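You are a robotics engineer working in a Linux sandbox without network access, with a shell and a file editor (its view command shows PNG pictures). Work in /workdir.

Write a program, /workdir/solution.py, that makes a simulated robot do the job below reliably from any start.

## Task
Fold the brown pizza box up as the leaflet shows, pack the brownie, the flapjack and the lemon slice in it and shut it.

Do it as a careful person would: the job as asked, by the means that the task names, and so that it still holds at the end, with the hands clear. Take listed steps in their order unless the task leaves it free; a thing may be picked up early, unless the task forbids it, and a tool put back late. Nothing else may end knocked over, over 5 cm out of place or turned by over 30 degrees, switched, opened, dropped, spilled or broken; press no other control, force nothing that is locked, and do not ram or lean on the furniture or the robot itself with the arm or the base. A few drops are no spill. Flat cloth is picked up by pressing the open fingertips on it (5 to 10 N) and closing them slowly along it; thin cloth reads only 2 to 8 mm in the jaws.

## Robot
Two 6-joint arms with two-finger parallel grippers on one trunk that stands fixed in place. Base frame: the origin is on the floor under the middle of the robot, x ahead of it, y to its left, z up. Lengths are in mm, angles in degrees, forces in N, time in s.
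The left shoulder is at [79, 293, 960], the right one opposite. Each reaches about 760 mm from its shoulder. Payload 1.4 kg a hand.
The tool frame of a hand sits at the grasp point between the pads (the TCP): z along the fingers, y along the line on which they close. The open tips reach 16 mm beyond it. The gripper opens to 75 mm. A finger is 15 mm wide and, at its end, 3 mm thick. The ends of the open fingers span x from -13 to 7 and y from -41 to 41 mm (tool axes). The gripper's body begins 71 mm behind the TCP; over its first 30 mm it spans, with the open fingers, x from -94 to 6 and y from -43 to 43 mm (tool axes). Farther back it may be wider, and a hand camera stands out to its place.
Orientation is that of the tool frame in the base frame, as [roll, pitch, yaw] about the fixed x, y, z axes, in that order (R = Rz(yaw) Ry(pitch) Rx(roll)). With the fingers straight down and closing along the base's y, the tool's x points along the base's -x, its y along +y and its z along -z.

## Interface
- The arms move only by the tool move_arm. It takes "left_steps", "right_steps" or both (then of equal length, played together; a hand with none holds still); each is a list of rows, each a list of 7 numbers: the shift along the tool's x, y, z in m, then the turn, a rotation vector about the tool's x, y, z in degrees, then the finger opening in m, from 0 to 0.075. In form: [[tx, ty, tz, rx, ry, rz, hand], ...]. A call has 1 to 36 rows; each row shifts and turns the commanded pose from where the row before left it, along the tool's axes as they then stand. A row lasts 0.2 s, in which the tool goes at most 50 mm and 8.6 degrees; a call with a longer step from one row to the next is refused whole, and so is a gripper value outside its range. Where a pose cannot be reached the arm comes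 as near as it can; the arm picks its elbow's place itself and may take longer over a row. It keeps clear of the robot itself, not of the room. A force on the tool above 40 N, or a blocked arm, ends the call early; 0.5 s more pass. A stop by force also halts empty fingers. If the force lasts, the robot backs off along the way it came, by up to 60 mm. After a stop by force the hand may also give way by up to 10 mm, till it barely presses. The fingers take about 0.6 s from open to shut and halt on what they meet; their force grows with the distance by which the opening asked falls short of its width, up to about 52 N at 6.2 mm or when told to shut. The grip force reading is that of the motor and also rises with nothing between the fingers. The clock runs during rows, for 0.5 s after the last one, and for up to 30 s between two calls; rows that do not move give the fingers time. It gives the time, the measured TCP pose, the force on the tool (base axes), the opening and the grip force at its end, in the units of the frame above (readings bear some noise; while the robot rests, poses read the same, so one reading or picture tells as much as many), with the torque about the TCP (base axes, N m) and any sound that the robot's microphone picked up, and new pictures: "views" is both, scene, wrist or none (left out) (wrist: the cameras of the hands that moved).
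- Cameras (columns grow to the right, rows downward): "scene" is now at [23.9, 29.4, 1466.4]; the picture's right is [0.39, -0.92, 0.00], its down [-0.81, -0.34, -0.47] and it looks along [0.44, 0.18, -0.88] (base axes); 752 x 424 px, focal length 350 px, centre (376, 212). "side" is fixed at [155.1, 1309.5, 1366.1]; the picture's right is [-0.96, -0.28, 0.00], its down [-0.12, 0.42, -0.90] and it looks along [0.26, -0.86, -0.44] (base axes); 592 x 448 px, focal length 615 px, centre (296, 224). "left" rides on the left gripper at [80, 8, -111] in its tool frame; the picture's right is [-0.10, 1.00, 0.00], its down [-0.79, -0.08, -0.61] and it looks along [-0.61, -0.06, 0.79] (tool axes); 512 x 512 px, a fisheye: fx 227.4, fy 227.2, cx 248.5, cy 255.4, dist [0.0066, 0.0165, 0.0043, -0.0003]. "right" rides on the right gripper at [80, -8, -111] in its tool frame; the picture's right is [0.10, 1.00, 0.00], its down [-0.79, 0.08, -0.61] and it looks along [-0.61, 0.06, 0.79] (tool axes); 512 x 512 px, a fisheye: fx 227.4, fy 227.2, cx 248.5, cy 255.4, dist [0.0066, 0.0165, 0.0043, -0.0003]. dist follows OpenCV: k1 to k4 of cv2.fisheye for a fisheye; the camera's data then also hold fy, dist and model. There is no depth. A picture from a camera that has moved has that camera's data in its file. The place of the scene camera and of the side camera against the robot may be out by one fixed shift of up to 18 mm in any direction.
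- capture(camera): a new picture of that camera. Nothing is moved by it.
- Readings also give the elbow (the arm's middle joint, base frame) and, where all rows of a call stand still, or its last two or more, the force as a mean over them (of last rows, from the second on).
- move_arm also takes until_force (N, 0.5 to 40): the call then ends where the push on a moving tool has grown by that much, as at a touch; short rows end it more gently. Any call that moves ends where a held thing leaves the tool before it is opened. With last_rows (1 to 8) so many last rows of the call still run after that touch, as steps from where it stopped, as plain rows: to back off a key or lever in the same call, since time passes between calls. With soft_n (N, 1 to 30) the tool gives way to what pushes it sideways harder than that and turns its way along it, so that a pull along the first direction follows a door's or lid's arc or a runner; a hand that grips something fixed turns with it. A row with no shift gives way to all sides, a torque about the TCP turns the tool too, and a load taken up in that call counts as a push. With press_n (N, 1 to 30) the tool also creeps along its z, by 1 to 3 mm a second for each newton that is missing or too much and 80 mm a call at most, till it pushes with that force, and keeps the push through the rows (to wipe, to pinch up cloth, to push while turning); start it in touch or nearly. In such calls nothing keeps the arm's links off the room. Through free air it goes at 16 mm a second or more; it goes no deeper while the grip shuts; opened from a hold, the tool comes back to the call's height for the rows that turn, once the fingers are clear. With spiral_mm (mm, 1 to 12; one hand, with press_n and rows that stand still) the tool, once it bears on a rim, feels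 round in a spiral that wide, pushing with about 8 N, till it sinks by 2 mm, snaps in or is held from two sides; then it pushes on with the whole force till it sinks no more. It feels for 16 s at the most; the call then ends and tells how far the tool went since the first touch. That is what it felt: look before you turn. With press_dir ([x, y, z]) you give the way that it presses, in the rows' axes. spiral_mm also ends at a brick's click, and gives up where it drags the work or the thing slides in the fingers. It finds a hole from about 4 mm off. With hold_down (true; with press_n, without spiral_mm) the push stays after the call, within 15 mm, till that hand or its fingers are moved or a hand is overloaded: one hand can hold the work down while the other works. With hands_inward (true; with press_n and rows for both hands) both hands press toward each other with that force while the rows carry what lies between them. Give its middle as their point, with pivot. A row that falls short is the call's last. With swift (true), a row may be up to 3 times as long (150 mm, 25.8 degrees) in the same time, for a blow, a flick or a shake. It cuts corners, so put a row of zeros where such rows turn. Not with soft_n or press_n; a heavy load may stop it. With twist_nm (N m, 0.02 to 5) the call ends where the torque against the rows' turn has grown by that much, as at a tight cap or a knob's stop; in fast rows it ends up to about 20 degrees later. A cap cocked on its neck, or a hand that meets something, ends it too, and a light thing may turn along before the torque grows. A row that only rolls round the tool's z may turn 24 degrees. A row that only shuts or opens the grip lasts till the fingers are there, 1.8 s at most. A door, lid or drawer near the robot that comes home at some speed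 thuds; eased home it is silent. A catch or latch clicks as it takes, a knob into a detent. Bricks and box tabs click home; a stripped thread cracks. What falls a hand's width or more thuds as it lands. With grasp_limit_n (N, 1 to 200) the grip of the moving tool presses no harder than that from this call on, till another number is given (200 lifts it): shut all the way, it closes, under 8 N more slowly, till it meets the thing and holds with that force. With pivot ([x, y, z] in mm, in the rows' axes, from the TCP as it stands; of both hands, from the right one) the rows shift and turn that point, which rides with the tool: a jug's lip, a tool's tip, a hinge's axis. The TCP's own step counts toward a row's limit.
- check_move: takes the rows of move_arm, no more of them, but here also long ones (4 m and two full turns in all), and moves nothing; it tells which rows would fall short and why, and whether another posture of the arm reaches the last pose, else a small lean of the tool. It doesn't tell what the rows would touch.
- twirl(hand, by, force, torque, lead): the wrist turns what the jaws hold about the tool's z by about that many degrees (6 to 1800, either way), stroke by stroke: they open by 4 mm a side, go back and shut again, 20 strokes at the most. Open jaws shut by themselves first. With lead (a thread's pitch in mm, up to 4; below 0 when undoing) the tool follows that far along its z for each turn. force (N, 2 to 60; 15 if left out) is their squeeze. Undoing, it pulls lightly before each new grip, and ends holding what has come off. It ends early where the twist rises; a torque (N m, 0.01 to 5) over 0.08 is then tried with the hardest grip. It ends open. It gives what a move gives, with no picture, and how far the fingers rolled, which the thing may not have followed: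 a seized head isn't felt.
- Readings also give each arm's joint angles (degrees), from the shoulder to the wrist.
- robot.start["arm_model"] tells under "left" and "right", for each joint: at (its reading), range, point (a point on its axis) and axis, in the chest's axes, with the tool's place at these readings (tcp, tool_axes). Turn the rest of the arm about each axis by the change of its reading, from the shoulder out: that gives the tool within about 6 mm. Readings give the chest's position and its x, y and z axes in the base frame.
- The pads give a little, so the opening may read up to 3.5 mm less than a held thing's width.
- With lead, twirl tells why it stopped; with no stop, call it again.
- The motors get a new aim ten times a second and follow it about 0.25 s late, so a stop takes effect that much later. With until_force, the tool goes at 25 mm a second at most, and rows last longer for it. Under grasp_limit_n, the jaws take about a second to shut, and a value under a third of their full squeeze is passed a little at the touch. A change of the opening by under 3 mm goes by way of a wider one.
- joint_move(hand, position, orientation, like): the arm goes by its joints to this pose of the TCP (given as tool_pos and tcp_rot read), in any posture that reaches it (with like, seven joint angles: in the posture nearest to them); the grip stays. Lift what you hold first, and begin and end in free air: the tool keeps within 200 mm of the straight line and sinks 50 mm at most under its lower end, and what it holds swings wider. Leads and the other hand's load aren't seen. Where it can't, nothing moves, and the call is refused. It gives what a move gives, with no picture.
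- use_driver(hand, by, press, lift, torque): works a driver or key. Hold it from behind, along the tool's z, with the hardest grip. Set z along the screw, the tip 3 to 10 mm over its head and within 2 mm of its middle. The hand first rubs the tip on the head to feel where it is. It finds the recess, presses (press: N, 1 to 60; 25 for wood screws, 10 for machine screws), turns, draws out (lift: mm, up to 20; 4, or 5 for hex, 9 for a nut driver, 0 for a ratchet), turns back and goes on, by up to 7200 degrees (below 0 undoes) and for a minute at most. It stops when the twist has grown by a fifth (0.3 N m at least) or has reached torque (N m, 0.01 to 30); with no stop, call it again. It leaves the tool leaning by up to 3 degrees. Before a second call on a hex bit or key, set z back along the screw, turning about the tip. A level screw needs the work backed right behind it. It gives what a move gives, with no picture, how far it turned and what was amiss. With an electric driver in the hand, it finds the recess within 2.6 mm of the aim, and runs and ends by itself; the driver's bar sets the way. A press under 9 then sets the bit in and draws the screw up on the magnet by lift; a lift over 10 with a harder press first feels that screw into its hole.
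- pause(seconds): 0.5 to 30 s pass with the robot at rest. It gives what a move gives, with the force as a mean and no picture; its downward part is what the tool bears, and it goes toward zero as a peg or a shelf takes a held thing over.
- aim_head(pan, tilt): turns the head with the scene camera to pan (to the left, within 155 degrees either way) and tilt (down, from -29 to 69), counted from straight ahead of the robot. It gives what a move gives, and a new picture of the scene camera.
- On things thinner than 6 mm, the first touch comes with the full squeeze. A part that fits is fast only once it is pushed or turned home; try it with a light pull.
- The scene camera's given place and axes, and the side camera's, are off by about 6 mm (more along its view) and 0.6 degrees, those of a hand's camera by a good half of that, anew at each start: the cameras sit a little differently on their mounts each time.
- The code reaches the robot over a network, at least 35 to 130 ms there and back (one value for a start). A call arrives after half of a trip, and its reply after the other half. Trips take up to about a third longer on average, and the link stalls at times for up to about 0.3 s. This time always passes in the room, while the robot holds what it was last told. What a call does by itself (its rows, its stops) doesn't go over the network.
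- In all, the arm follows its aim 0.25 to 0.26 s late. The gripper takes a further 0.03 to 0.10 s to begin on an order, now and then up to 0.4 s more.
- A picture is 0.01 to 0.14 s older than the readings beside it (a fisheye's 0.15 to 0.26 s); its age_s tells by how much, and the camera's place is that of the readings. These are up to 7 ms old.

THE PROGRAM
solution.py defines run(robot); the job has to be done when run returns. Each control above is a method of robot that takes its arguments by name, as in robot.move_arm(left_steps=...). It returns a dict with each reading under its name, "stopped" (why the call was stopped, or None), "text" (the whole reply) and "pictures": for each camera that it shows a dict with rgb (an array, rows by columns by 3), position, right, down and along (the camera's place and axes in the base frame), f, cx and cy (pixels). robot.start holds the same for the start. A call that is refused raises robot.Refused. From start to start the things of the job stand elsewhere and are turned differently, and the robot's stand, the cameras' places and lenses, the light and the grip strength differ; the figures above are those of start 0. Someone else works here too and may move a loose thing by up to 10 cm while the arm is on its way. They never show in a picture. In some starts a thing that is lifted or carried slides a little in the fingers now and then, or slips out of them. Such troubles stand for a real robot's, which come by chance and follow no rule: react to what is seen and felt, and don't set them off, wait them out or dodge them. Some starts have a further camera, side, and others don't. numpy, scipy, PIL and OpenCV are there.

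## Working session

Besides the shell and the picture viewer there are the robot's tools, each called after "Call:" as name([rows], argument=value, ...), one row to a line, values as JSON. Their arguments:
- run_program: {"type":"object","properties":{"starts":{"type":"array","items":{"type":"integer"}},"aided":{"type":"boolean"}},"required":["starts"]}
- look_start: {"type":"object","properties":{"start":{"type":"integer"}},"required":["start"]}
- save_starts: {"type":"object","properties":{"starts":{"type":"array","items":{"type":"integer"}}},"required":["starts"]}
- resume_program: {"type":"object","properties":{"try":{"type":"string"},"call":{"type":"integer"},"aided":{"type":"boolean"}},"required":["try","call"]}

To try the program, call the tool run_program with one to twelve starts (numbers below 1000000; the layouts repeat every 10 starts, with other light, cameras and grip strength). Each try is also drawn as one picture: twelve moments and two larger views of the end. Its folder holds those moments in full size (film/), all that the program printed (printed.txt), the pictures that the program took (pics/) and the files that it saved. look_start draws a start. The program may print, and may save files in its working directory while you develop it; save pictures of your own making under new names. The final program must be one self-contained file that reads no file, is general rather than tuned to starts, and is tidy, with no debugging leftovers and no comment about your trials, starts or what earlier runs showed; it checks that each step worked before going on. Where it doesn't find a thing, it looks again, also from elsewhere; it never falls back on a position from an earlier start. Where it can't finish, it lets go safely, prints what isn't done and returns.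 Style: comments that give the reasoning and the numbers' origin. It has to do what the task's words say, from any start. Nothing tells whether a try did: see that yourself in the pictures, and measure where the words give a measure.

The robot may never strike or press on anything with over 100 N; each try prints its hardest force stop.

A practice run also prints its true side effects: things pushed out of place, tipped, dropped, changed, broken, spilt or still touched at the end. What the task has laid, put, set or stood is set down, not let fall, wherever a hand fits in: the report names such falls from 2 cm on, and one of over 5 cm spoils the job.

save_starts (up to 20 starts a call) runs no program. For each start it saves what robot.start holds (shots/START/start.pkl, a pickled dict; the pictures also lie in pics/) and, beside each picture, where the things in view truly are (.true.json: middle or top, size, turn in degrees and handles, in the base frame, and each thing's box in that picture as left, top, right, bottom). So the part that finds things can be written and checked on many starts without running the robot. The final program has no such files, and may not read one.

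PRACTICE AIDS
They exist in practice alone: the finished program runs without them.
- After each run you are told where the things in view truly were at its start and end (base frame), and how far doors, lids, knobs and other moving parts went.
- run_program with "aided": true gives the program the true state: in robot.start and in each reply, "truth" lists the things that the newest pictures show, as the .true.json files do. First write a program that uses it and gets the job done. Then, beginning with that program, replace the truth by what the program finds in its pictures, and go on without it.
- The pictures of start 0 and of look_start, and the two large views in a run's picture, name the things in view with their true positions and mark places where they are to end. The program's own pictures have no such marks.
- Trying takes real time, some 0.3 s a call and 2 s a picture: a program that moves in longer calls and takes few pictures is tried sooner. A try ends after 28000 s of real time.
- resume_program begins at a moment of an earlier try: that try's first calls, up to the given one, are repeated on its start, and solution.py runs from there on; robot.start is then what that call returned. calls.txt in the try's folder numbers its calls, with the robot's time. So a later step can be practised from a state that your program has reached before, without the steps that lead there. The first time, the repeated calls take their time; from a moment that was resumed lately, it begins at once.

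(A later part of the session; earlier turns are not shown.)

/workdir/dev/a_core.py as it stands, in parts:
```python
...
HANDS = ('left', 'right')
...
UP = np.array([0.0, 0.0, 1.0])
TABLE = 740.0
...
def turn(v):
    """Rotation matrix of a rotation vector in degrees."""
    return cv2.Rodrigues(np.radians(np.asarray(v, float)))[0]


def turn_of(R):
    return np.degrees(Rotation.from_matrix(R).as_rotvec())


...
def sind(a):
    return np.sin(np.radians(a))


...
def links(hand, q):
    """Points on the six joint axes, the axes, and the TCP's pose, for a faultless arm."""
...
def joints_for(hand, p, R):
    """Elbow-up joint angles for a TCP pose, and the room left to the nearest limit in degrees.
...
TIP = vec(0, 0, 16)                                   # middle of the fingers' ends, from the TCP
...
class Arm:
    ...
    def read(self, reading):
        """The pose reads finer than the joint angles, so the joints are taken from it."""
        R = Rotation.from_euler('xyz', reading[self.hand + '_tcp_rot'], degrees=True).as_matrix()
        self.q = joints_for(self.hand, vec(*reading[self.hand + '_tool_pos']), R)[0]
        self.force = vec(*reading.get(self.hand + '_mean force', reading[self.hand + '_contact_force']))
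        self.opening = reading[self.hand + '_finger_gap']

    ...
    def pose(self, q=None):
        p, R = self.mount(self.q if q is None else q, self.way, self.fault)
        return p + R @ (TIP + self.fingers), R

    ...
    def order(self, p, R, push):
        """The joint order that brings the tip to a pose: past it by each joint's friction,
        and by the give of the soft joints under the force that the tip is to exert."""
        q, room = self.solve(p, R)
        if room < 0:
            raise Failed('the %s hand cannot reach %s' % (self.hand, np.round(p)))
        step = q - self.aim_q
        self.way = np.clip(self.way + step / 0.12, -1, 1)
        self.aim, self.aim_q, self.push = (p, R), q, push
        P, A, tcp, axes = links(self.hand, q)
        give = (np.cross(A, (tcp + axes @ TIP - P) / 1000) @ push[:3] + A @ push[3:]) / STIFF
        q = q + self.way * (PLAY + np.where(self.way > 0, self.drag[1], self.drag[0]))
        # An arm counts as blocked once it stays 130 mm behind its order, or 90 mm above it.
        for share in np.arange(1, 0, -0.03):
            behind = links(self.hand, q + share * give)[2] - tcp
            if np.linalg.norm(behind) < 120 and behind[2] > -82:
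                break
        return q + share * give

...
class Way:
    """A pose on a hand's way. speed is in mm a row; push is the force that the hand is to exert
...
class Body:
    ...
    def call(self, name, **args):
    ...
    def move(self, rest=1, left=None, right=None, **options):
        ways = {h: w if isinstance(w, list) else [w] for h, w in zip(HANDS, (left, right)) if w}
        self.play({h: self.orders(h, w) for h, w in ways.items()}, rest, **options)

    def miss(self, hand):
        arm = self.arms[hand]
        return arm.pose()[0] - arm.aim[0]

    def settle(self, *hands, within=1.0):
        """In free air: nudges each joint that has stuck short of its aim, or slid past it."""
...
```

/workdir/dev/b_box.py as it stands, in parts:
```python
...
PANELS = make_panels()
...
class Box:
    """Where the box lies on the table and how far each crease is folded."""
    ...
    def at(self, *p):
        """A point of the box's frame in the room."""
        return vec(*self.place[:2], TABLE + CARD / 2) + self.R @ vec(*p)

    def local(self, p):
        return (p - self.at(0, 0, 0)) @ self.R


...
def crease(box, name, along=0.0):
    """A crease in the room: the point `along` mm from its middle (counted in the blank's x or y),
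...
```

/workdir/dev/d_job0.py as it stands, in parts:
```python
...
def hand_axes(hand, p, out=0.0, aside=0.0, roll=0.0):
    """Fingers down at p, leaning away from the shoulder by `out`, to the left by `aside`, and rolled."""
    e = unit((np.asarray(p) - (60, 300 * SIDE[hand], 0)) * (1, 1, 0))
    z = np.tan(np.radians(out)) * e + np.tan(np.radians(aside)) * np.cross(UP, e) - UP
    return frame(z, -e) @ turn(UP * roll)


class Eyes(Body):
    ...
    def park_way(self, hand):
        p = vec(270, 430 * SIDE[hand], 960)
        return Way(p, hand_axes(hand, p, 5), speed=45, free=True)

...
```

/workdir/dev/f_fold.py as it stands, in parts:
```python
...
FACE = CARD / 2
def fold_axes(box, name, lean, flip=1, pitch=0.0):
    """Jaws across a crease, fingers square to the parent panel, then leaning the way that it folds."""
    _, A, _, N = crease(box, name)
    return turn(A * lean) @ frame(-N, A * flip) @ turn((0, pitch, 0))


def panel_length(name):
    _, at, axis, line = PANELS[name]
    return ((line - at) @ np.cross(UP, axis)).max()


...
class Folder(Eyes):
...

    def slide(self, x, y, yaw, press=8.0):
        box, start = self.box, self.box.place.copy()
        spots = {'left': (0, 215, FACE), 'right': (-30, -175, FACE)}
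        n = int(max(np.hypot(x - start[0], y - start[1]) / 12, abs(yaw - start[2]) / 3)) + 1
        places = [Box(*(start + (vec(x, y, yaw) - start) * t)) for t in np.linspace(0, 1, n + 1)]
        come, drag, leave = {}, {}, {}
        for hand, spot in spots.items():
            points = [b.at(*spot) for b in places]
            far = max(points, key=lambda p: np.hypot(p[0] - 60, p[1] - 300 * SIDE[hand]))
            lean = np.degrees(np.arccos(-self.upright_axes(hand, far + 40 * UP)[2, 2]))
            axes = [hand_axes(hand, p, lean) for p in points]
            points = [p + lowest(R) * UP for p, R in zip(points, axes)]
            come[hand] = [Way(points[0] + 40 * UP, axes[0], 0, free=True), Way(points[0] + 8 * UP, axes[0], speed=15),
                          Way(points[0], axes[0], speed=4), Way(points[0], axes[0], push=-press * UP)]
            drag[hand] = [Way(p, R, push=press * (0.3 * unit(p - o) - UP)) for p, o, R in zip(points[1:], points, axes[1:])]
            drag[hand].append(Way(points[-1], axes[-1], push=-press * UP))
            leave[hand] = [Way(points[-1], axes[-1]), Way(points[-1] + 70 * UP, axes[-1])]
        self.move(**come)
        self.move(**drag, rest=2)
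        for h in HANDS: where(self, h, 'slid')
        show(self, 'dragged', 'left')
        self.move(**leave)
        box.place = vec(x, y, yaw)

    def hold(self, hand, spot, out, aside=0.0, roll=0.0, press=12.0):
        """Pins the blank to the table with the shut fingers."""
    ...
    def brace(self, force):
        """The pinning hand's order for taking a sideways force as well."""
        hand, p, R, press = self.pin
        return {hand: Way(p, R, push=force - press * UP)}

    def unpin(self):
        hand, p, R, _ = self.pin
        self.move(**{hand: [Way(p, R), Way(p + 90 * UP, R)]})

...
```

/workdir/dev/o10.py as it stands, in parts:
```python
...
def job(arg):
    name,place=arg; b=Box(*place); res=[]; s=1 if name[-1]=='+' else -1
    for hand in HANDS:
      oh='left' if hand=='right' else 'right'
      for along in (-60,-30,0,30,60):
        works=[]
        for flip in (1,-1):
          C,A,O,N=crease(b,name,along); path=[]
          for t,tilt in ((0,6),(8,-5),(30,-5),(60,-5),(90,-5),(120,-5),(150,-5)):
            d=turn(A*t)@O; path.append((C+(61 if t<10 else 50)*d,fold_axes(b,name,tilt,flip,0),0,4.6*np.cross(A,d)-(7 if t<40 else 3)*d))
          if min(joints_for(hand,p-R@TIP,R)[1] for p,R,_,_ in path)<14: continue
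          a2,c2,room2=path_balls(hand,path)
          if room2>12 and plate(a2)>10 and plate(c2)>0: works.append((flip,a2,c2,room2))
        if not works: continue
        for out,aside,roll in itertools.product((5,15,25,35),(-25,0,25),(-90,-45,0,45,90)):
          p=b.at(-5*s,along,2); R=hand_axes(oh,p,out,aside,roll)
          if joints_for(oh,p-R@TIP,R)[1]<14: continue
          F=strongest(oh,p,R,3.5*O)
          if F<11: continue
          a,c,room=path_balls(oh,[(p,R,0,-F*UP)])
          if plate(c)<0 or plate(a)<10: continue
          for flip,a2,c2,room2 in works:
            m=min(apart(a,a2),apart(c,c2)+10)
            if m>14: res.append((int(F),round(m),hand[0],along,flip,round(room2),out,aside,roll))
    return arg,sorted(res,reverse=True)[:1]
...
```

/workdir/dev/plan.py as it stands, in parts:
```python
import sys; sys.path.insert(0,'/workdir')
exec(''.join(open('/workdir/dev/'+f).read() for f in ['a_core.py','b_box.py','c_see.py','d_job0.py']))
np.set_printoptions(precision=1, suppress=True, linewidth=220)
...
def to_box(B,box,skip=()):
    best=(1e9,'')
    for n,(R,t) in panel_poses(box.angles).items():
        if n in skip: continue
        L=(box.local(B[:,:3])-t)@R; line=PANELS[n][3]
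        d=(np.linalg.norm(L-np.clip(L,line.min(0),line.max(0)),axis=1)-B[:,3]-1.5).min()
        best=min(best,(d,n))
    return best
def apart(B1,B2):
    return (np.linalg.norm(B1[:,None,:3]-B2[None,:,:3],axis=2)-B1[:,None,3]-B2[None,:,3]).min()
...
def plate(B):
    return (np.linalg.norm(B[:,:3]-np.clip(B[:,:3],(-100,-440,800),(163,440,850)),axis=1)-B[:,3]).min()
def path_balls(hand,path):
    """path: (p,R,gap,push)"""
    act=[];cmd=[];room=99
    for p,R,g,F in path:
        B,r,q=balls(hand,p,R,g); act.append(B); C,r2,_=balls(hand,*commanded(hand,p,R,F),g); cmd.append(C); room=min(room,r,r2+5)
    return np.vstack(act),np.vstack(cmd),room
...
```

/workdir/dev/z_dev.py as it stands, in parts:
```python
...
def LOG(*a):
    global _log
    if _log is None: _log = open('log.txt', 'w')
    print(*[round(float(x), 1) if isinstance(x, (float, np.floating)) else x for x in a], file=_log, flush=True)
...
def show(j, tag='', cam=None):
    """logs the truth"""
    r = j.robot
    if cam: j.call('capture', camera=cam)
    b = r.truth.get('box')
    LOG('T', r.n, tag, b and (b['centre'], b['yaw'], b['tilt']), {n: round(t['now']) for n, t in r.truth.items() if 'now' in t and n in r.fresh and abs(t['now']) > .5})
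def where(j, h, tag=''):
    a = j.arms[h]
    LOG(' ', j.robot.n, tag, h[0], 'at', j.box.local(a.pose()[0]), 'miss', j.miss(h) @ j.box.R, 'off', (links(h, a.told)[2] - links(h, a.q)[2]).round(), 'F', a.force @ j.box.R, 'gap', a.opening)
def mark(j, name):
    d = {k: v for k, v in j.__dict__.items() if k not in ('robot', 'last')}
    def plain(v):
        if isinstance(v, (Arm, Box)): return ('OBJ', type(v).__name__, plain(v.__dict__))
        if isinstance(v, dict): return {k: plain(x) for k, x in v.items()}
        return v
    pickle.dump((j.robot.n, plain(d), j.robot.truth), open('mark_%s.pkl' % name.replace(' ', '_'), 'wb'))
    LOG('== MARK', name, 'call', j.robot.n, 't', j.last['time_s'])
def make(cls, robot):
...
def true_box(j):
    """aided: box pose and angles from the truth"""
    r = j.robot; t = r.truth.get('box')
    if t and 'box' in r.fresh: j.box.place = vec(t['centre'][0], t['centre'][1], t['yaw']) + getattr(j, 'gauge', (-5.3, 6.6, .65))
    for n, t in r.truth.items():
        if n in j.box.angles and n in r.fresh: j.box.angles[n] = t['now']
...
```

```bash
cd /workdir/dev; python3 - <<'E'
s=open('a_core.py').read()
s=s.replace("""        # An arm counts as blocked once it stays 130 mm behind its order, or 90 mm above it.
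""","""        # An arm counts as blocked once it stays about 110 mm behind its order.
""").replace("""            behind = links(self.hand, q + share * give)[2] - tcp
            if np.linalg.norm(behind) < 120 and behind[2] > -82:
""","""            if np.linalg.norm(links(self.hand, q + share * give)[2] - tcp) < 100:
""")
open('a_core.py','w').write(s)
E
cat > e2.py <<'E'
def run(robot):
    j = make(Folder, robot); b = j.box; hand = 'left'; name = 'side-'; arm = j.arms[hand]
    p = b.at(-160, -60, 100); j.move(left=Way(p, fold_axes(b, 'side-', 5, -1), 0, free=True))
    j.hold('right', (-10, -62), 35, 20, 45, 11.3)
    for Y, tilt, shove, down in ((-60, 5, 7, 2), (-60, 10, 7, 2), (-60, 0, 7, 2), (-60, -6, 7, 2), (-60, 15, 7, 3)):
        C, A, O, N = crease(b, name, Y); L = 53.2; LOG('tilt', tilt)
        R = fold_axes(b, name, tilt, -1, 0)
        def way(t=0, off=0.0, z=0.0, **more):
            edge = C + turn(A * t) @ O * L
            return Way(edge + (off + 3) * O + (z - FACE) * UP, R, 0, at=edge, **more)
        j.move(left=[way(off=7, z=70, free=True), way(off=7, z=8, speed=20)])
        j.settle(hand)
        j.move(left=[way(off=7, speed=4), way(off=7, push=-down * UP), way(push=-down * UP - O, speed=4)], rest=0)
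        j.move(left=way(push=-down * UP - shove * O), **j.brace(3 * O))
        def note(tag):
            j.call('capture', camera=hand); t = j.robot.truth; p, Rn = arm.pose(); a = t[name]['now']
            LOG(tag, 'tip', b.local(p), 'side %.1f rel %.1f' % (a, b.local(p)[2] - L * sind(a)), 'tilt', turn_of(Rn @ R.T) @ b.R, 'F', arm.force @ b.R, t['box']['centre'], t['box']['yaw'])
        note('shove'); where(j, 'right')
        for t in (0, 4, 8, 16, 24, 32, 40):
            d = turn(A * t) @ O
            j.move(left=[way(u, z=min(4, u), push=-shove * d + min(u * .3, 3.3 + u * .02) * np.cross(A, d)) for u in (max(t - 4, 0), t)], rest=0); note(t)
            if np.linalg.norm(j.miss(hand)[:2]) > 25: break
        p, R1 = arm.pose()
        j.move(left=[Way(p, R1), Way(p + 20 * UP, R1), way(off=10, z=60)], **j.brace(0 * O)); note('set')
        if j.robot.truth[name]['now'] > 4: break
    true_box(j); mark(j, 'B')
E
../mk -r 042 A f_fold.py e2.py && ./dry | tail -1
```

```text
resume 042_start4 call 43
dry ok {'left': np.float64(15.6), 'leftlag': np.float64(10.8), 'right': np.float64(16.6), 'rightlag': np.float64(5.8)}
```

Call:
resume_program(try="042_start4", call=43, aided=true)

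```text
start 4: the program crashed; ended at 112 s after 7 calls; force stops 1, the hardest at 40 N; side effects: bake box is still touched; picture: runs/047_start4/film.png
truly, at the start (base frame, mm): brown pizza box middle [389.0, 133.0, 741.0], turned -11.0 degrees; brownie middle [327.0, -165.0, 750.0], turned 137.0 degrees; brown pizza box inside top [389.0, 135.0, 743.0], turned -11.0 degrees; flapjack middle [475.0, -177.0, 750.0], turned 128.0 degrees; lemon slice middle [594.0, -144.0, 750.0], turned 126.0 degrees; brown pizza box left side middle [273.0, 156.0, 741.0], turned to 0.0 degrees (shut 90.0, open 0.0); brown pizza box back wall middle [412.0, 254.0, 741.0], turned to -0.0 degrees (shut 90.0, open 0.0); brown pizza box left back ear middle [296.0, 276.0, 741.0], turned to 0.0 degrees (shut 90.0, open 0.0); brown pizza box right side middle [505.0, 110.0, 741.0], turned to 0.0 degrees (shut 90.0, open 0.0); brown pizza box front wall middle [365.0, 12.0, 741.0], turned to -0.0 degrees (shut 90.0, open 0.0); brown pizza box left front ear middle [249.0, 35.0, 741.0], turned to -0.0 degrees (shut 90.0, open 0.0); brown pizza box right back ear middle [528.0, 230.0, 741.0], turned to 0.0 degrees (shut 90.0, open 0.0); brown pizza box wall top middle [359.0, -17.0, 741.0], turned to -0.0 degrees (shut 90.0, open 0.0); brown pizza box lid middle [435.0, 370.0, 741.0], turned to 0.0 degrees (shut 90.0, open 0.0); brown pizza box left lid wing middle [330.0, 394.0, 741.0], turned to 0.0 degrees (shut 90.0, open 0.0); brown pizza box inner wall middle [353.0, -46.0, 741.0], turned to -0.0 degrees (shut 90.0, open 0.0)
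truly, at the end (base frame, mm): brown pizza box middle [409.0, 247.0, 741.0], turned -6.0 degrees; brownie middle [327.0, -165.0, 750.0], turned 137.0 degrees; brown pizza box inside top [410.0, 249.0, 743.0], turned -6.0 degrees; flapjack middle [475.0, -177.0, 750.0], turned 128.0 degrees; lemon slice middle [594.0, -144.0, 750.0], turned 126.0 degrees; brown pizza box front wall middle [396.0, 124.0, 742.0], turned to 0.0 degrees (shut 90.0, open 0.0); brown pizza box left side middle [292.0, 260.0, 742.0], turned to 0.1 degrees (shut 90.0, open 0.0); brown pizza box left front ear middle [278.0, 138.0, 742.0], turned to 0.0 degrees (shut 90.0, open 0.0); brown pizza box wall top middle [392.0, 95.0, 742.0], turned to -0.1 degrees (shut 90.0, open 0.0); brown pizza box inner wall middle [389.0, 66.0, 742.0], turned to 0.1 degrees (shut 90.0, open 0.0); brown pizza box right front ear middle [513.0, 112.0, 742.0], turned to 0.1 degrees (shut 90.0, open 0.0); brown pizza box right side middle [527.0, 234.0, 742.0], turned to 0.0 degrees (shut 90.0, open 0.0); brown pizza box left back ear middle [306.0, 382.0, 742.0], turned to 0.2 degrees (shut 90.0, open 0.0); brown pizza box back wall middle [423.0, 369.0, 742.0], turned to 0.0 degrees (shut 90.0, open 0.0); brown pizza box right back ear middle [540.0, 356.0, 742.0], turned to 0.0 degrees (shut 90.0, open 0.0); brown pizza box left lid wing middle [329.0, 502.0, 742.0], turned to 0.3 degrees (shut 90.0, open 0.0)
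truly, parts that move: brown pizza box left side turns from 90 (shut) to 0 (open) degrees: 0 at the start, 0 to 0.1 on the way, 0.1 at the end; brown pizza box back wall turns from 90 (shut) to 0 (open) degrees: -0 at the start, -0 to -0 on the way, 0 at the end; brown pizza box left back ear turns from 90 (shut) to 0 (open) degrees: 0 at the start, 0 to 0.2 on the way, 0.2 at the end; brown pizza box right side turns from 90 (shut) to 0 (open) degrees: 0 at the start, 0 to 0 on the way, 0 at the end; brown pizza box front wall turns from 90 (shut) to 0 (open) degrees: -0 at the start, -0 to -0 on the way, 0 at the end; brown pizza box left front ear turns from 90 (shut) to 0 (open) degrees: -0 at the start, -0 to -0 on the way, 0 at the end; brown pizza box right back ear turns from 90 (shut) to 0 (open) degrees: 0 at the start, 0 to 0 on the way, 0 at the end; brown pizza box wall top turns from 90 (shut) to 0 (open) degrees: -0 at the start, -0.1 to -0 on the way, -0.1 at the end
Traceback (most recent call last):
  File "solution.py", line 793, in run
    j.move(left=[way(off=7, speed=4), way(off=7, push=-down * UP), way(push=-down * UP - O, speed=4)], rest=0)
    ~~~~~~^^^^^^^^^^^^^^^^^^^^^^^^^^^^^^^^^^^^^^^^^^^^^^^^^^^^^^^^^^^^^^^^^^^^^^^^^^^^^^^^^^^^^^^^^^^^^^^^^^^^
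  File "solution.py", line 241, in move
    self.play({h: self.orders(h, w) for h, w in ways.items()}, rest, **options)
    ~~~~~~~~~^^^^^^^^^^^^^^^^^^^^^^^^^^^^^^^^^^^^^^^^^^^^^^^^^^^^^^^^^^^^^^^^^^
  File "solution.py", line 236, in play
    raise Failed('a move was cut short: %s' % (reply['stopped'] or [
<run_path>.Failed: a move was cut short: stopped in row 4 (left hand): the force on the tool passed its limit at 40 N (the readings are from after the stop); the commanded pose is now the measured one
```

```bash
cd /workdir; ./lg 150
```

```text
tilt 5
 # 50 ['stopped in row 4 (left hand): the force on the tool passed its limit at 40 N (the readings are from after the stop); the commanded pose is n
```

```bash
cd /workdir/dev; cat > t6.py <<'E'
exec(open('o10.py').read().split('jobs=')[0].replace('[:1]','[:7]').replace('(5,15,25,35),(-25,0,25),(-90,-45,0,45,90)','(5,15,22,30),(-25,-12,0,12,25),(-90,-60,-30,0,30,60,90)'))
for a in [('side+',(420,105,40)),('side-',(420,105,40))]:
    print(a); [print('  ',r) for r in job(a)[1]]
E
python3 t6.py
```

```text
('side+', (420, 105, 40))
   (17, 27, 'l', 60, -1, 22, 22, -12, -60)
   (17, 19, 'l', 60, -1, 22, 22, 0, -60)
   (17, 17, 'l', 60, -1, 22, 15, -12, -90)
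   (16, 32, 'l', 60, -1, 22, 30, -25, -30)
   (16, 28, 'l', 60, -1, 22, 22, -25, -60)
   (16, 25, 'l', 60, -1, 22, 22, -12, -90)
   (16, 21, 'l', 60, -1, 22, 22, 0, -90)
('side-', (420, 105, 40))
   (22, 27, 'r', 0, 1, 23, 15, -25, 0)
   (22, 26, 'r', 30, 1, 18, 15, -25, 0)
   (22, 22, 'r', -30, 1, 27, 5, -25, 0)
   (22, 22, 'r', -60, 1, 31, 5, -25, 0)
   (22, 21, 'r', 30, 1, 18, 5, -25, 0)
   (22, 21, 'r', 0, 1, 23, 5, -25, 0)
   (22, 18, 'r', -30, 1, 27, 5, -25, -30)
```

```bash
cd /workdir/dev; python3 - <<'E'
s=open('f_fold.py').read()
s=s.replace("def slide(self, x, y, yaw, press=8.0):","def slide(self, x, y, yaw, press=8.0, spots=None):")
s=s.replace("spots = {'left': (0, 215, FACE), 'right': (-30, -175, FACE)}","spots = spots or {'left': (45, 135, FACE), 'right': (-40, -170, FACE)}")
s=s.replace("""        for h in HANDS: where(self, h, 'slid')
        show(self, 'dragged', 'left')
""","")
open('f_fold.py','w').write(s)
E
cat > e2.py <<'E'
def look(j):
    b = j.box; p = b.at(0, 30, 200)
    j.move(right=j.park_way('right'), left=Way(p, hand_axes('left', p, 5), 40, free=True))
    show(j, 'look', 'left'); true_box(j); LOG(b.place)
def stroke1(j, hand, name, Y, flip, cases):
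    b = j.box; arm = j.arms[hand]
    for tilt, shove, down in cases:
        C, A, O, N = crease(b, name, Y); L = panel_length(name); LOG('tilt', tilt, shove, down)
        R = fold_axes(b, name, tilt, flip, 0)
        def way(t=0, off=0.0, z=0.0, **more):
            edge = C + turn(A * t) @ O * L
            return Way(edge + (off + 3) * O + (z - FACE) * UP, R, 0, at=edge, **more)
        j.move(**{hand: [way(off=7, z=70, free=True), way(off=7, z=8, speed=20)]})
        j.settle(hand)
        j.move(**{hand: [way(off=7, speed=4), way(off=7, push=-down * UP), way(push=-down * UP - O, speed=4)]}, rest=0)
        j.move(**{hand: way(push=-down * UP - shove * O)}, **j.brace(3 * O))
        def note(tag):
            j.call('capture', camera=hand); t = j.robot.truth; p, Rn = arm.pose(); a = t[name]['now']
            LOG(tag, 'tip', b.local(p), 'side %.1f rel %.1f' % (a, b.local(p)[2] - L * sind(a)), 'tilt', turn_of(Rn @ R.T) @ b.R, 'F', arm.force @ b.R, t['box']['centre'][:2], t['box']['yaw'])
        note('shove')
        for t in (4, 8, 16, 24, 32, 40, 50):
            d = turn(A * t) @ O
            j.move(**{hand: [way(u, z=min(4, u), push=-shove * d + min(u * .3, 3.3 + u * .02) * np.cross(A, d)) for u in (t - 4, t)]}, rest=0); note(t)
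            if np.linalg.norm(j.miss(hand)[:2]) > 25: break
        p, R1 = arm.pose()
        j.move(**{hand: [Way(p, R1), Way(p + 20 * UP, R1), way(off=10, z=60)]}, **j.brace(0 * O)); note('set')
        if j.robot.truth[name]['now'] > 4: break
def run(robot):
    j = make(Folder, robot); b = j.box
    j.slide(420, 105, 42); look(j)
    j.slide(420, 105, 41); look(j); mark(j, 'A')
    j.move(right=Way(b.at(-160, -45, 100), fold_axes(b, 'side-', 5, 1), 0, free=True))
    j.hold('left', (5, -45), 12, -25, 0, 16)
    stroke1(j, 'right', 'side-', -45, 1, [(5, 7, 2), (10, 7, 2), (0, 7, 2), (-6, 7, 2)])
    j.unpin(); look(j); mark(j, 'B')
    j.move(left=Way(b.at(160, 55, 100), fold_axes(b, 'side+', 5, -1), 0, free=True))
    j.hold('right', (-5, 55), 22, -18, -60, 16)
    stroke1(j, 'left', 'side+', 55, -1, [(5, 7, 2), (10, 7, 2), (0, 7, 2), (-6, 7, 2)])
    j.unpin(); look(j); mark(j, 'C')
E
../mk -r 006 cal f_fold.py e2.py && ./dry | tail -1
```

```text
resume 006_start4 call 27
dry ok {'left': np.float64(12.1), 'leftlag': np.float64(8.6), 'right': np.float64(16.5), 'rightlag': np.float64(11.1)}
```

Call:
resume_program(try="006_start4", call=27, aided=true)

```text
start 4: the program crashed; ended at 185 s after 109 calls; force stops 0; side effects: none; picture: runs/048_start4/film.png
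truly, at the start (base frame, mm): brown pizza box middle [389.0, 133.0, 741.0], turned -11.0 degrees; brownie middle [327.0, -165.0, 750.0], turned 137.0 degrees; brown pizza box inside top [389.0, 135.0, 743.0], turned -11.0 degrees; flapjack middle [475.0, -177.0, 750.0], turned 128.0 degrees; lemon slice middle [594.0, -144.0, 750.0], turned 126.0 degrees; brown pizza box left side middle [273.0, 156.0, 741.0], turned to 0.0 degrees (shut 90.0, open 0.0); brown pizza box back wall middle [412.0, 254.0, 741.0], turned to -0.0 degrees (shut 90.0, open 0.0); brown pizza box left back ear middle [296.0, 276.0, 741.0], turned to 0.0 degrees (shut 90.0, open 0.0); brown pizza box right side middle [505.0, 110.0, 741.0], turned to 0.0 degrees (shut 90.0, open 0.0); brown pizza box front wall middle [365.0, 12.0, 741.0], turned to -0.0 degrees (shut 90.0, open 0.0); brown pizza box left front ear middle [249.0, 35.0, 741.0], turned to -0.0 degrees (shut 90.0, open 0.0); brown pizza box right back ear middle [528.0, 230.0, 741.0], turned to 0.0 degrees (shut 90.0, open 0.0); brown pizza box wall top middle [359.0, -17.0, 741.0], turned to -0.0 degrees (shut 90.0, open 0.0); brown pizza box lid middle [435.0, 370.0, 741.0], turned to 0.0 degrees (shut 90.0, open 0.0); brown pizza box left lid wing middle [330.0, 394.0, 741.0], turned to 0.0 degrees (shut 90.0, open 0.0); brown pizza box inner wall middle [353.0, -46.0, 741.0], turned to -0.0 degrees (shut 90.0, open 0.0)
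truly, at the end (base frame, mm): brown pizza box middle [426.0, 104.0, 741.0], turned 33.0 degrees; brownie middle [327.0, -165.0, 750.0], turned 137.0 degrees; brown pizza box inside top [425.0, 105.0, 743.0], turned 33.0 degrees; flapjack middle [475.0, -177.0, 750.0], turned 128.0 degrees; lemon slice middle [594.0, -144.0, 750.0], turned 126.0 degrees; brown pizza box right side middle [525.0, 168.0, 747.0], turned to 12.1 degrees (shut 90.0, open 0.0); brown pizza box right back ear middle [458.0, 270.0, 747.0], turned to 0.3 degrees (shut 90.0, open 0.0); brown pizza box back wall middle [359.0, 207.0, 742.0], turned to 0.0 degrees (shut 90.0, open 0.0); brown pizza box left back ear middle [260.0, 142.0, 742.0], turned to 0.3 degrees (shut 90.0, open 0.0); brown pizza box left side middle [327.0, 39.0, 742.0], turned to 1.6 degrees (shut 90.0, open 0.0); brown pizza box right front ear middle [591.0, 65.0, 747.0], turned to 0.1 degrees (shut 90.0, open 0.0); brown pizza box lid middle [295.0, 306.0, 742.0], turned to -0.0 degrees (shut 90.0, open 0.0); brown pizza box right lid wing middle [383.0, 368.0, 742.0], turned to 0.3 degrees (shut 90.0, open 0.0); brown pizza box front wall middle [493.0, 0.0, 742.0], turned to 0.1 degrees (shut 90.0, open 0.0); brown pizza box left lid wing middle [202.0, 250.0, 742.0], turned to 0.1 degrees (shut 90.0, open 0.0); leaflet middle [744.0, 141.0, 873.0], turned -88.0 degrees
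truly, parts that move: brown pizza box left side turns from 90 (shut) to 0 (open) degrees: 0 at the start, 0 to 15.5 on the way, 1.6 at the end; brown pizza box back wall turns from 90 (shut) to 0 (open) degrees: -0 at the start, -0 to 0.1 on the way, 0 at the end; brown pizza box left back ear turns from 90 (shut) to 0 (open) degrees: 0 at the start, 0 to 0.3 on the way, 0.3 at the end; brown pizza box right side turns from 90 (shut) to 0 (open) degrees: 0 at the start, 0 to 34.8 on the way, 12.1 at the end; brown pizza box front wall turns from 90 (shut) to 0 (open) degrees: -0 at the start, -0.1 to 0.1 on the way, 0.1 at the end; brown pizza box left front ear turns from 90 (shut) to 0 (open) degrees: -0 at the start, -0 to 0.1 on the way, 0.1 at the end; brown pizza box right back ear turns from 90 (shut) to 0 (open) degrees: 0 at the start, 0 to 0.4 on the way, 0.3 at the end; brown pizza box wall top turns from 90 (shut) to 0 (open) degrees: -0 at the start, -0.1 to -0 on the way, -0.1 at the end
Traceback (most recent call last):
  File "solution.py", line 817, in run
    j.unpin(); look(j); mark(j, 'C')
    ~~~~~~~^^
  File "solution.py", line 666, in unpin
    self.move(**{hand: [Way(p, R), Way(p + 90 * UP, R)]})
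    ~~~~~~~~~^^^^^^^^^^^^^^^^^^^^^^^^^^^^^^^^^^^^^^^^^^^^
  File "solution.py", line 241, in move
    self.play({h: self.orders(h, w) for h, w in ways.items()}, rest, **options)
    ~~~~~~~~~^^^^^^^^^^^^^^^^^^^^^^^^^^^^^^^^^^^^^^^^^^^^^^^^^^^^^^^^^^^^^^^^^^
  File "solution.py", line 236, in play
    raise Failed('a move was cut short: %s' % (reply['stopped'] or [
<run_path>.Failed: a move was cut short: ['right hand out of reach, approached as far as the arm can: row 10 (row 10: the arm would meet the other arm; short by 14.0 mm and 0.0 degrees)']
```

```bash
cd /workdir; ./lg 150
```

```text
T 32 look ([406.0, 112.0, 742.0], 21.0, 0) {}
[400.7 118.6 21.6]
T 37 look ([423.0, 102.0, 742.0], 33.0, 0) {}
[417.7 108.6 33.6]
== MARK A call 37 t 83.2
tilt 5 7 2
shove tip [-141. -44.8 -0.2] side 0.0 rel -0.2 tilt [0.5 -0.8 -0.5] F [-11.2 0.3 3.3] [424.0, 102.0] 33.0
4 tip [-139.9 -44.5 3.7] side 3.5 rel 0.4 tilt [0.7 -1.1 -0.5] F [-5.8 0.7 -4.5] [424.0, 102.0] 33.0
8 tip [-139.6 -44.4 6.9] side 6.3 rel 1.1 tilt [0.8 -1.2 -0.6] F [-6.8 -0.4 -4.9] [424.0, 102.0] 33.0
16 tip [-138.4 -44.1 12.1] side 11.8 rel 1.2 tilt [0.7 -1.4 -0.5] F [-6. -0.1 -4.7] [424.0, 102.0] 33.0
24 tip [-137.3 -44.5 15.8] side 0.0 rel 15.8 tilt [0.6 -1.1 -0.4] F [-8.2 -0.4 -5.7] [424.0, 102.0] 33.0
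32 tip [-69. -40.5 53.1] side 0.0 rel 53.1 tilt [1.8 -15.4 -1.] F [-1.7 0. -2.4] [424.0, 102.0] 33.0
set tip [-161. -45.7 56.3] side 0.0 rel 56.3 tilt [0.2 1. 0.3] F [5. 0.5 -2.4] [424.0, 102.0] 33.0
tilt 10 7 2
shove tip [-141.1 -44.3 0.3] side -0.0 rel 0.3 tilt [0.7 -1.2 0.1] F [-10.5 1.5 3.7] [424.0, 102.0] 33.0
4 tip [-139.8 -44. 4.5] side 3.1 rel 1.6 tilt [0.8 -1.4 -0.] F [-5.7 0.2 -3.5] [424.0, 102.0] 33.0
8 tip [-139.8 -43.8 7.1] side 6.0 rel 1.5 tilt [0.8 -1.5 -0.] F [-7.1 0.4 -4.6] [424.0, 102.0] 33.0
16 tip [-138.9 -43.7 11.1] side 10.0 rel 1.9 tilt [0.8 -1.3 -0.] F [-7.4 0.7 -5.1] [424.0, 102.0] 33.0
24 tip [-137.7 -43.8 15.5] side 15.0 rel 1.7 tilt [0.7 -1. -0.] F [-8.4 0.9 -4.9] [424.0, 102.0] 33.0
32 tip [-77.4 -40.7 41.8] side 0.2 rel 41.6 tilt [1.6 -12.9 -0.9] F [2.4 0.3 -0.9] [424.0, 102.0] 33.0
set tip [-162.5 -45.2 55.7] side 0.2 rel 55.5 tilt [-0.1 0.9 0.3] F [2.4 -0.5 -2.1] [424.0, 102.0] 33.0
tilt 0 7 2
shove tip [-140. -47. 0.4] side 0.4 rel 0.0 tilt [-0.4 -1.3 0.2] F [-8.8 0.1 3.1] [424.0, 102.0] 33.0
4 tip [-139. -46.6 6.6] side 6.2 rel 0.8 tilt [-0.2 -1.7 0.1] F [-3.9 0.8 -3.5] [424.0, 102.0] 33.0
8 tip [-138.6 -46.8 8.1] side 7.7 rel 1.0 tilt [-0.1 -1.8 0.1] F [-5.9 -0.3 -5.1] [424.0, 102.0] 33.0
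16 tip [-112.3 -44.8 24.3] side 1.0 rel 23.3 tilt [0.5 -6.8 -0.7] F [-0.4 0.7 -4.6] [424.0, 102.0] 33.0
set tip [-159.3 -42.3 57.2] side 1.0 rel 56.2 tilt [0.1 0.5 0.3] F [4.7 0.5 -1.1] [424.0, 102.0] 33.0
tilt -6 7 2
shove tip [-139.2 -44.9 0.8] side 0.7 rel 0.2 tilt [-0.4 -1.5 -0.1] F [-8.8 -0.2 3.2] [425.0, 103.0] 33.0
4 tip [-138. -44.7 6.7] side 6.0 rel 1.1 tilt [-0.3 -1.7 -0.1] F [-6.3 1.2 -4.4] [425.0, 103.0] 33.0
8 tip [-137.6 -44.5 8.9] side 8.2 rel 1.3 tilt [-0.3 -1.8 -0.1] F [-6.8 1.4 -5.9] [425.0, 103.0] 33.0
16 tip [-71. -42.2 57.7] side 1.6 rel 56.2 tilt [1.5 -16. -1.6] F [0.6 -0.2 -1.1] [425.0, 103.0] 33.0
set tip [-158.8 -45.6 57.4] side 1.6 rel 55.9 tilt [0.1 -0.1 0.2] F [4.6 0.6 -2.1] [425.0, 103.0] 33.0
T 110 look ([425.0, 103.0, 741.0], 33.0, 0) {'side-': 2}
[419.7 109.6 33.6]
== MARK B call 110 t 155.1
tilt 5 7 2
shove tip [144.6 55. 1.9] side 0.2 rel 1.8 tilt [0.3 0.1 0.4] F [11.2 -3. 3.1] [426.0, 104.0] 33.0
4 tip [145.1 54.2 8.9] side 6.5 rel 2.8 tilt [0.4 0.3 0.4] F [5.8 0.9 -2.6] [426.0, 104.0] 33.0
8 tip [145.1 54.2 9.3] side 6.6 rel 3.1 tilt [0.4 0.3 0.4] F [6.5 -0.1 -3.7] [426.0, 103.0] 33.0
16 tip [144.2 53.9 13.2] side 10.5 rel 3.5 tilt [0.4 0.3 0.3] F [11.4 -3.5 -4.1] [426.0, 103.0] 33.0
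24 tip [143. 54.1 15.6] side 13.4 rel 3.2 tilt [0. 0. 0.2] F [12.3 -4.7 -3.6] [426.0, 103.0] 33.0
32 tip [141. 54.1 20.9] side 19.5 rel 3.1 tilt [-0.3 -0.3 0.] F [14.1 -5.3 -4.6] [426.0, 103.0] 33.0
40 tip [140. 54.3 23.4] side 22.5 rel 3.0 tilt [-0.3 -0.3 -0.1] F [14.1 -4. -3.9] [426.0, 103.0] 33.0
50 tip [134.1 54.2 33.] side 34.8 rel 2.6 tilt [-0.5 -0.4 -0.3] F [13.4 -3.9 -1.4] [426.0, 103.0] 33.0
set tip [163.1 53.9 60.6] side 12.1 rel 49.4 tilt [-0.3 -0.7 0.7] F [-4. 3.2 -0.1] [426.0, 103.0] 33.0
 # 136 ['right hand out of reach, approached as far as the arm can: row 10 (row 10: the arm would meet the other arm; short by 14.0 mm and 0.0 degre
```

```bash
cd /workdir/dev; cat > e2.py <<'E'
def look(j):
    b = j.box; p = b.at(0, 30, 200)
    j.move(right=j.park_way('right'), left=Way(p, hand_axes('left', p, 5), 40, free=True))
    show(j, 'look', 'left'); true_box(j); LOG(b.place)
def stroke1(j, hand, name, Y, flip, cases):
    b = j.box; arm = j.arms[hand]
    for tilt, shove, roll, groups in cases:
        C, A, O, N = crease(b, name, Y); L = panel_length(name); LOG('tilt', tilt, shove, roll); down = 2
        def way(t=0, off=0.0, z=0.0, **more):
            edge = C + turn(A * t) @ O * L
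            k = np.clip((t - 5) / 6, 0, 1); k2 = np.clip((t - 9) / 4, 0, 1)
            R = fold_axes(b, name, tilt, flip, 0)
            if roll:
                s = np.sign(np.cross(UP, R[:, 0]) @ O)
                R = turn(UP * s * roll[1] * (1 - 2 * k2)) @ fold_axes(b, name, tilt, flip, -roll[0] * k * np.sign(1))
                return Way(edge + (off + 3) * O + (z - FACE) * UP + 5 * R[:, 0], R, 0, at=edge, **more)
            return Way(edge + (off + 3) * O + (z - FACE) * UP, R, 0, at=edge, **more)
        j.move(**{hand: [way(off=7, z=70, free=True), way(off=7, z=8, speed=20)]})
        j.settle(hand)
        j.move(**{hand: [way(off=7, speed=4), way(off=7, push=-down * UP), way(push=-down * UP - O, speed=4)]}, rest=0)
        j.move(**{hand: way(push=-down * UP - shove * O)}, **j.brace(3 * O))
        def note(tag):
            j.call('capture', camera=hand); t = j.robot.truth; p, Rn = arm.pose(); a = t[name]['now']
            LOG(tag, 'tip', b.local(p), 'side %.1f rel %.1f' % (a, b.local(p)[2] - L * sind(a)), 'tilt', turn_of(Rn @ arm.aim[1].T) @ b.R, 'x', Rn[:, 0] @ b.R * 10, 'off', round(np.linalg.norm(links(hand, arm.told)[2] - links(hand, arm.q)[2])), t['box']['centre'][:2], t['box']['yaw'])
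        note('shove')
        for g in groups:
            ds = [turn(A * u) @ O for u in g]
            j.move(**{hand: [way(u, z=min(4, u), push=-shove * d + min(u * .3, 3.3 + u * .02) * np.cross(A, d)) for u, d in zip(g, ds)]}, rest=0); note(g[-1])
            if np.linalg.norm(j.miss(hand)[:2]) > 25: break
        p, R1 = arm.pose()
        j.move(**{hand: [Way(p, R1), Way(p + 20 * UP, R1), way(off=10, z=60)]}, **j.brace(0 * O)); note('set')
        if j.robot.truth[name]['now'] > 4: break
def run(robot):
    j = make(Folder, robot); b = j.box
    j.move(left=j.park_way('left'))
    j.move(right=Way(b.at(-160, -45, 100), fold_axes(b, 'side-', 5, 1), 0, free=True))
    j.hold('left', (5, -45), 12, -25, 0, 16)
    G = [(2, 5), (7, 9), (11, 13), (16, 20), (24, 28), (32, 36), (42, 50)]
    stroke1(j, 'right', 'side-', -45, 1, [(-4, 7, (20, 6), G), (7, 9.5, None, [range(4, 21, 4), range(24, 37, 4), (42, 50)])])
    j.move(right=j.park_way('right')); j.unpin(); look(j); mark(j, 'B')
    j.move(left=Way(b.at(160, 55, 100), fold_axes(b, 'side+', 5, -1), 0, free=True))
    j.hold('right', (-5, 55), 22, -18, -60, 16)
    stroke1(j, 'left', 'side+', 55, -1, [(7, 9.5, None, [range(4, 21, 4), range(24, 37, 4), (42, 50), (60, 70), (80, 90)])])
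E
../mk -r 048 A f_fold.py e2.py && ./dry | tail -1
```

```text
resume 048_start4 call 37
dry ok {'left': np.float64(14.5), 'leftlag': np.float64(11.1), 'right': np.float64(3.3), 'rightlag': np.float64(14.1)}
```

Call:
resume_program(try="048_start4", call=37, aided=true)

```text
start 4: the program ran to its end; ended at 157 s after 56 calls; force stops 0; side effects: bake box is still touched; picture: runs/049_start4/film.png
truly, at the start (base frame, mm): brown pizza box middle [389.0, 133.0, 741.0], turned -11.0 degrees; brownie middle [327.0, -165.0, 750.0], turned 137.0 degrees; brown pizza box inside top [389.0, 135.0, 743.0], turned -11.0 degrees; flapjack middle [475.0, -177.0, 750.0], turned 128.0 degrees; lemon slice middle [594.0, -144.0, 750.0], turned 126.0 degrees; brown pizza box left side middle [273.0, 156.0, 741.0], turned to 0.0 degrees (shut 90.0, open 0.0); brown pizza box back wall middle [412.0, 254.0, 741.0], turned to -0.0 degrees (shut 90.0, open 0.0); brown pizza box left back ear middle [296.0, 276.0, 741.0], turned to 0.0 degrees (shut 90.0, open 0.0); brown pizza box right side middle [505.0, 110.0, 741.0], turned to 0.0 degrees (shut 90.0, open 0.0); brown pizza box front wall middle [365.0, 12.0, 741.0], turned to -0.0 degrees (shut 90.0, open 0.0); brown pizza box left front ear middle [249.0, 35.0, 741.0], turned to -0.0 degrees (shut 90.0, open 0.0); brown pizza box right back ear middle [528.0, 230.0, 741.0], turned to 0.0 degrees (shut 90.0, open 0.0); brown pizza box wall top middle [359.0, -17.0, 741.0], turned to -0.0 degrees (shut 90.0, open 0.0); brown pizza box lid middle [435.0, 370.0, 741.0], turned to 0.0 degrees (shut 90.0, open 0.0); brown pizza box left lid wing middle [330.0, 394.0, 741.0], turned to 0.0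 degrees (shut 90.0, open 0.0); brown pizza box inner wall middle [353.0, -46.0, 741.0], turned to -0.0 degrees (shut 90.0, open 0.0)
truly, at the end (base frame, mm): brown pizza box middle [424.0, 102.0, 741.0], turned 33.0 degrees; brownie middle [327.0, -165.0, 750.0], turned 137.0 degrees; brown pizza box inside top [423.0, 104.0, 743.0], turned 33.0 degrees; flapjack middle [475.0, -177.0, 750.0], turned 128.0 degrees; lemon slice middle [594.0, -144.0, 750.0], turned 126.0 degrees; brown pizza box back wall middle [357.0, 206.0, 741.0], turned to 0.1 degrees (shut 90.0, open 0.0); brown pizza box right back ear middle [452.0, 267.0, 757.0], turned to 0.2 degrees (shut 90.0, open 0.0); brown pizza box right side middle [519.0, 164.0, 757.0], turned to 36.8 degrees (shut 90.0, open 0.0); brown pizza box left back ear middle [259.0, 142.0, 748.0], turned to 0.2 degrees (shut 90.0, open 0.0); brown pizza box left side middle [326.0, 39.0, 748.0], turned to 14.4 degrees (shut 90.0, open 0.0); brown pizza box lid middle [293.0, 305.0, 742.0], turned to -0.1 degrees (shut 90.0, open 0.0); brown pizza box front wall middle [491.0, -1.0, 742.0], turned to 0.1 degrees (shut 90.0, open 0.0); brown pizza box right front ear middle [585.0, 61.0, 757.0], turned to 0.1 degrees (shut 90.0, open 0.0); brown pizza box left lid wing middle [201.0, 249.0, 742.0], turned to 0.1 degrees (shut 90.0, open 0.0); brown pizza box right lid wing middle [382.0, 367.0, 742.0], turned to 0.3 degrees (shut 90.0, open 0.0); brown pizza box left front ear middle [393.0, -64.0, 748.0], turned to 0.0 degrees (shut 90.0, open 0.0)
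truly, parts that move: brown pizza box left side turns from 90 (shut) to 0 (open) degrees: 0 at the start, 0 to 37.2 on the way, 14.4 at the end; brown pizza box back wall turns from 90 (shut) to 0 (open) degrees: -0 at the start, -0 to 0.1 on the way, 0.1 at the end; brown pizza box left back ear turns from 90 (shut) to 0 (open) degrees: 0 at the start, 0 to 0.3 on the way, 0.2 at the end; brown pizza box right side turns from 90 (shut) to 0 (open) degrees: 0 at the start, 0 to 75.6 on the way, 36.8 at the end; brown pizza box front wall turns from 90 (shut) to 0 (open) degrees: -0 at the start, -0.1 to 0.1 on the way, 0.1 at the end; brown pizza box left front ear turns from 90 (shut) to 0 (open) degrees: -0 at the start, -0 to -0 on the way, 0 at the end; brown pizza box right back ear turns from 90 (shut) to 0 (open) degrees: 0 at the start, 0 to 0.2 on the way, 0.2 at the end; brown pizza box wall top turns from 90 (shut) to 0 (open) degrees: -0 at the start, -0.1 to -0 on the way, -0.1 at the end
```

```bash
cd /workdir; ./lg 150
```

```text
tilt -4 7 (20, 6)
shove tip [-140.9 -40.3 0.1] side -0.0 rel 0.1 tilt [-0.7 -1.3 -0.] x [-1. 9.9 -0.2] off 52 [424.0, 102.0] 33.0
5 tip [-139.6 -40.2 5.3] side 4.3 rel 1.3 tilt [-0.6 -1.6 -0.] x [-1. 9.9 -0.1] off 76 [424.0, 102.0] 33.0
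9 tip [-82. -27.7 30.1] side 0.8 rel 29.4 tilt [2.9 -13.1 -0.8] x [-0.2 9.8 -1.9] off 7 [424.0, 102.0] 33.0
set tip [-160.1 -41. 56.] side 0.8 rel 55.2 tilt [-0.2 0.4 -0.] x [-1. 9.9 -0.] off 9 [424.0, 102.0] 33.0
tilt 7 9.5 None
shove tip [-139.9 -44.9 -0.2] side 0.7 rel -0.8 tilt [0. -1.4 -0.6] x [0.1 10. 0.] off 72 [424.0, 102.0] 33.0
20 tip [-137.6 -44.7 11.5] side 11.7 rel 0.7 tilt [0.1 -1.3 -0.7] x [0.1 10. 0.] off 98 [424.0, 102.0] 33.0
36 tip [-135.2 -45.1 19.2] side 20.9 rel 0.2 tilt [-0.1 -0.7 -0.3] x [0. 10. -0.] off 90 [424.0, 102.0] 33.0
50 tip [-129.1 -45. 32.] side 37.2 rel -0.2 tilt [-0.3 -0.1 -0.1] x [0. 10. -0.1] off 74 [424.0, 102.0] 33.0
set tip [-160.1 -42.7 61.] side 14.4 rel 47.8 tilt [-0.1 -0.3 0.1] x [-0. 10. -0.] off 6 [424.0, 102.0] 33.0
T 72 look ([424.0, 102.0, 741.0], 33.0, 0) {'side-': 14}
[418.7 108.6 33.6]
== MARK B call 72 t 130.2
tilt 7 9.5 None
shove tip [144.2 53.1 1.8] side 0.2 rel 1.6 tilt [-0.2 0.1 -0.1] x [0. 10. -0.] off 70 [425.0, 103.0] 33.0
20 tip [142.5 52.4 15.3] side 13.6 rel 2.8 tilt [-0.4 0.1 -0.2] x [0. 10. -0.1] off 76 [424.0, 103.0] 33.0
36 tip [140.1 52. 21.2] side 20.3 rel 2.8 tilt [-0.8 -0.1 -0.5] x [0.1 10. -0.1] off 82 [424.0, 103.0] 33.0
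50 tip [134. 52.2 31.5] side 33.7 rel 2.0 tilt [-1.3 -0.2 -0.3] x [0.1 10. -0.2] off 83 [424.0, 103.0] 33.0
70 tip [119.2 52.8 45.3] side 56.3 rel 1.1 tilt [-0.7 -1. -0.3] x [0.1 10. -0.1] off 71 [424.0, 102.0] 33.0
90 tip [103.8 53.1 52.7] side 75.6 rel 1.2 tilt [-0.6 -2. -0.4] x [0.1 10. -0.1] off 61 [424.0, 102.0] 33.0
set tip [161.7 59. 54.7] side 36.8 rel 22.8 tilt [0.2 0.2 0.5] x [-0.1 10. 0.] off 4 [424.0, 102.0] 33.0
```

```bash
cd /workdir/dev; cat > o11.py <<'E'
exec(open('o10.py').read().split('def job')[0])
b=Box(425,120,0); b.angles.update({'side+':90,'side-':90})
def ear_path(hand,name,ax):
    C,A,O,N=crease(b,name); C[2]=TABLE+40; out=[]
    R=hand_axes(hand,C,*ax)
    for t in (-20,30,70,110,145):
        d=turn(A*t)@O; n=np.cross(A,d); out.append((C+42*d-7*n,R,0,2*n))
    return out
def job(arg):
    name,hand,spot=arg; oh='left' if hand=='right' else 'right'; works=[]
    for ax in itertools.product((0,10,20,30),(-15,0,15),(-90,-60,-30,0,30,60,90)):
        path=ear_path(hand,name,ax)
        if min(joints_for(hand,p-R@TIP,R)[1] for p,R,_,_ in path)<14: continue
        a,c,room=path_balls(hand,path); low=a[a[:,2]<850]
        m=to_box(low,b,skip=[n for n in PANELS if n not in('side+','side-')])[0]
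        if plate(a)>10 and m>5: works.append((ax,a,c,round(room),round(m),(path[0][1][:,0]@b.R).round(1)))
    res=[]
    for ax2 in itertools.product((0,10,20,30),(0,),(-90,-60,-30,0,30,60,90)):
        p=b.at(*spot,2); R=hand_axes(oh,p,*ax2)
        if joints_for(oh,p-R@TIP,R)[1]<14 or abs(R[2,1])>.05: continue
        a2,c2,room=path_balls(oh,[(p,R,70,-16*UP)])
        m2=to_box(a2[a2[:,2]<850],b,skip=[n for n in PANELS if n not in('side+','side-')])[0]
        if m2<5: continue
        for ax,a,c,r,m,x in works:
            res.append((round(min(apart(a,a2),apart(c,c2)+10,40)-abs(ax[0])*.3-abs(ax[1])*.3),round(apart(a,a2)),ax,r,m,x,ax2,round(room),round(m2)))
    return arg,sorted(res,key=lambda r:-r[0])[:4]
with Pool() as P:
    for a,r in P.map(job,[('front ear-','right',(0,70)),('front ear+','right',(0,70)),('back ear-','left',(0,-70)),('back ear+','left',(0,-70)),('back ear-','left',(0,-130)),('back ear+','left',(0,-130))]):
        print(a); [print('  ',*x) for x in r]
E
python3 o11.py
```

```text
('front ear-', 'right', (0, 70))
   40 45 (0, 0, 90) 30 26 [-0.8  0.6  0. ] (0, 0, -30) 46 21
   40 45 (0, 0, 90) 30 26 [-0.8  0.6  0. ] (30, 0, 0) 45 32
   38 38 (0, 0, 90) 30 26 [-0.8  0.6  0. ] (10, 0, 0) 62 34
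   37 40 (10, 0, 30) 37 24 [-0.9 -0.3 -0.2] (0, 0, -30) 46 21
('front ear+', 'right', (0, 70))
   34 72 (20, 0, 60) 15 18 [-0.9  0.4 -0.2] (0, 0, -30) 46 21
   34 59 (20, 0, 90) 28 18 [-0.6  0.8  0. ] (0, 0, -30) 46 21
   34 57 (20, 0, 60) 15 18 [-0.9  0.4 -0.2] (0, 0, 0) 45 22
   34 54 (20, 0, 90) 28 18 [-0.6  0.8  0. ] (0, 0, 0) 45 22
('back ear-', 'left', (0, -70))
   40 50 (0, 0, -90) 32 25 [-0.3 -1.   0. ] (20, 0, 0) 42 31
   40 47 (0, 0, -60) 46 26 [-0.7 -0.7  0. ] (20, 0, 0) 42 31
   40 51 (0, 0, -90) 32 25 [-0.3 -1.   0. ] (30, 0, 0) 70 22
   40 49 (0, 0, -60) 46 26 [-0.7 -0.7  0. ] (30, 0, 0) 70 22
('back ear+', 'left', (0, -70))
   37 48 (10, 0, -30) 28 15 [-0.9 -0.3 -0.2] (20, 0, 0) 42 31
   37 51 (10, 0, -30) 28 15 [-0.9 -0.3 -0.2] (30, 0, 0) 70 22
   37 48 (10, 0, 0) 26 15 [-1.   0.2 -0.2] (30, 0, 0) 70 22
   37 46 (10, 0, 30) 30 16 [-0.7  0.7 -0.2] (30, 0, 0) 70 22
('back ear-', 'left', (0, -130))
   40 49 (0, 0, -90) 32 25 [-0.3 -1.   0. ] (0, 0, -90) 33 20
   40 61 (0, 0, -60) 46 26 [-0.7 -0.7  0. ] (0, 0, -90) 33 20
   40 40 (0, 0, -30) 47 28 [-1.  -0.2  0. ] (0, 0, -90) 33 20
   40 58 (0, 0, -90) 32 25 [-0.3 -1.   0. ] (0, 0, -60) 22 33
('back ear+', 'left', (0, -130))
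   40 46 (0, 0, -90) 21 18 [-0.2 -1.   0. ] (0, 0, 60) 22 27
   40 42 (0, 0, 90) 26 18 [0.2 1.  0. ] (0, 0, 60) 22 27
   40 59 (0, 0, -90) 21 18 [-0.2 -1.   0. ] (0, 0, 90) 33 48
   40 52 (0, 0, 90) 26 18 [0.2 1.  0. ] (0, 0, 90) 33 48
```

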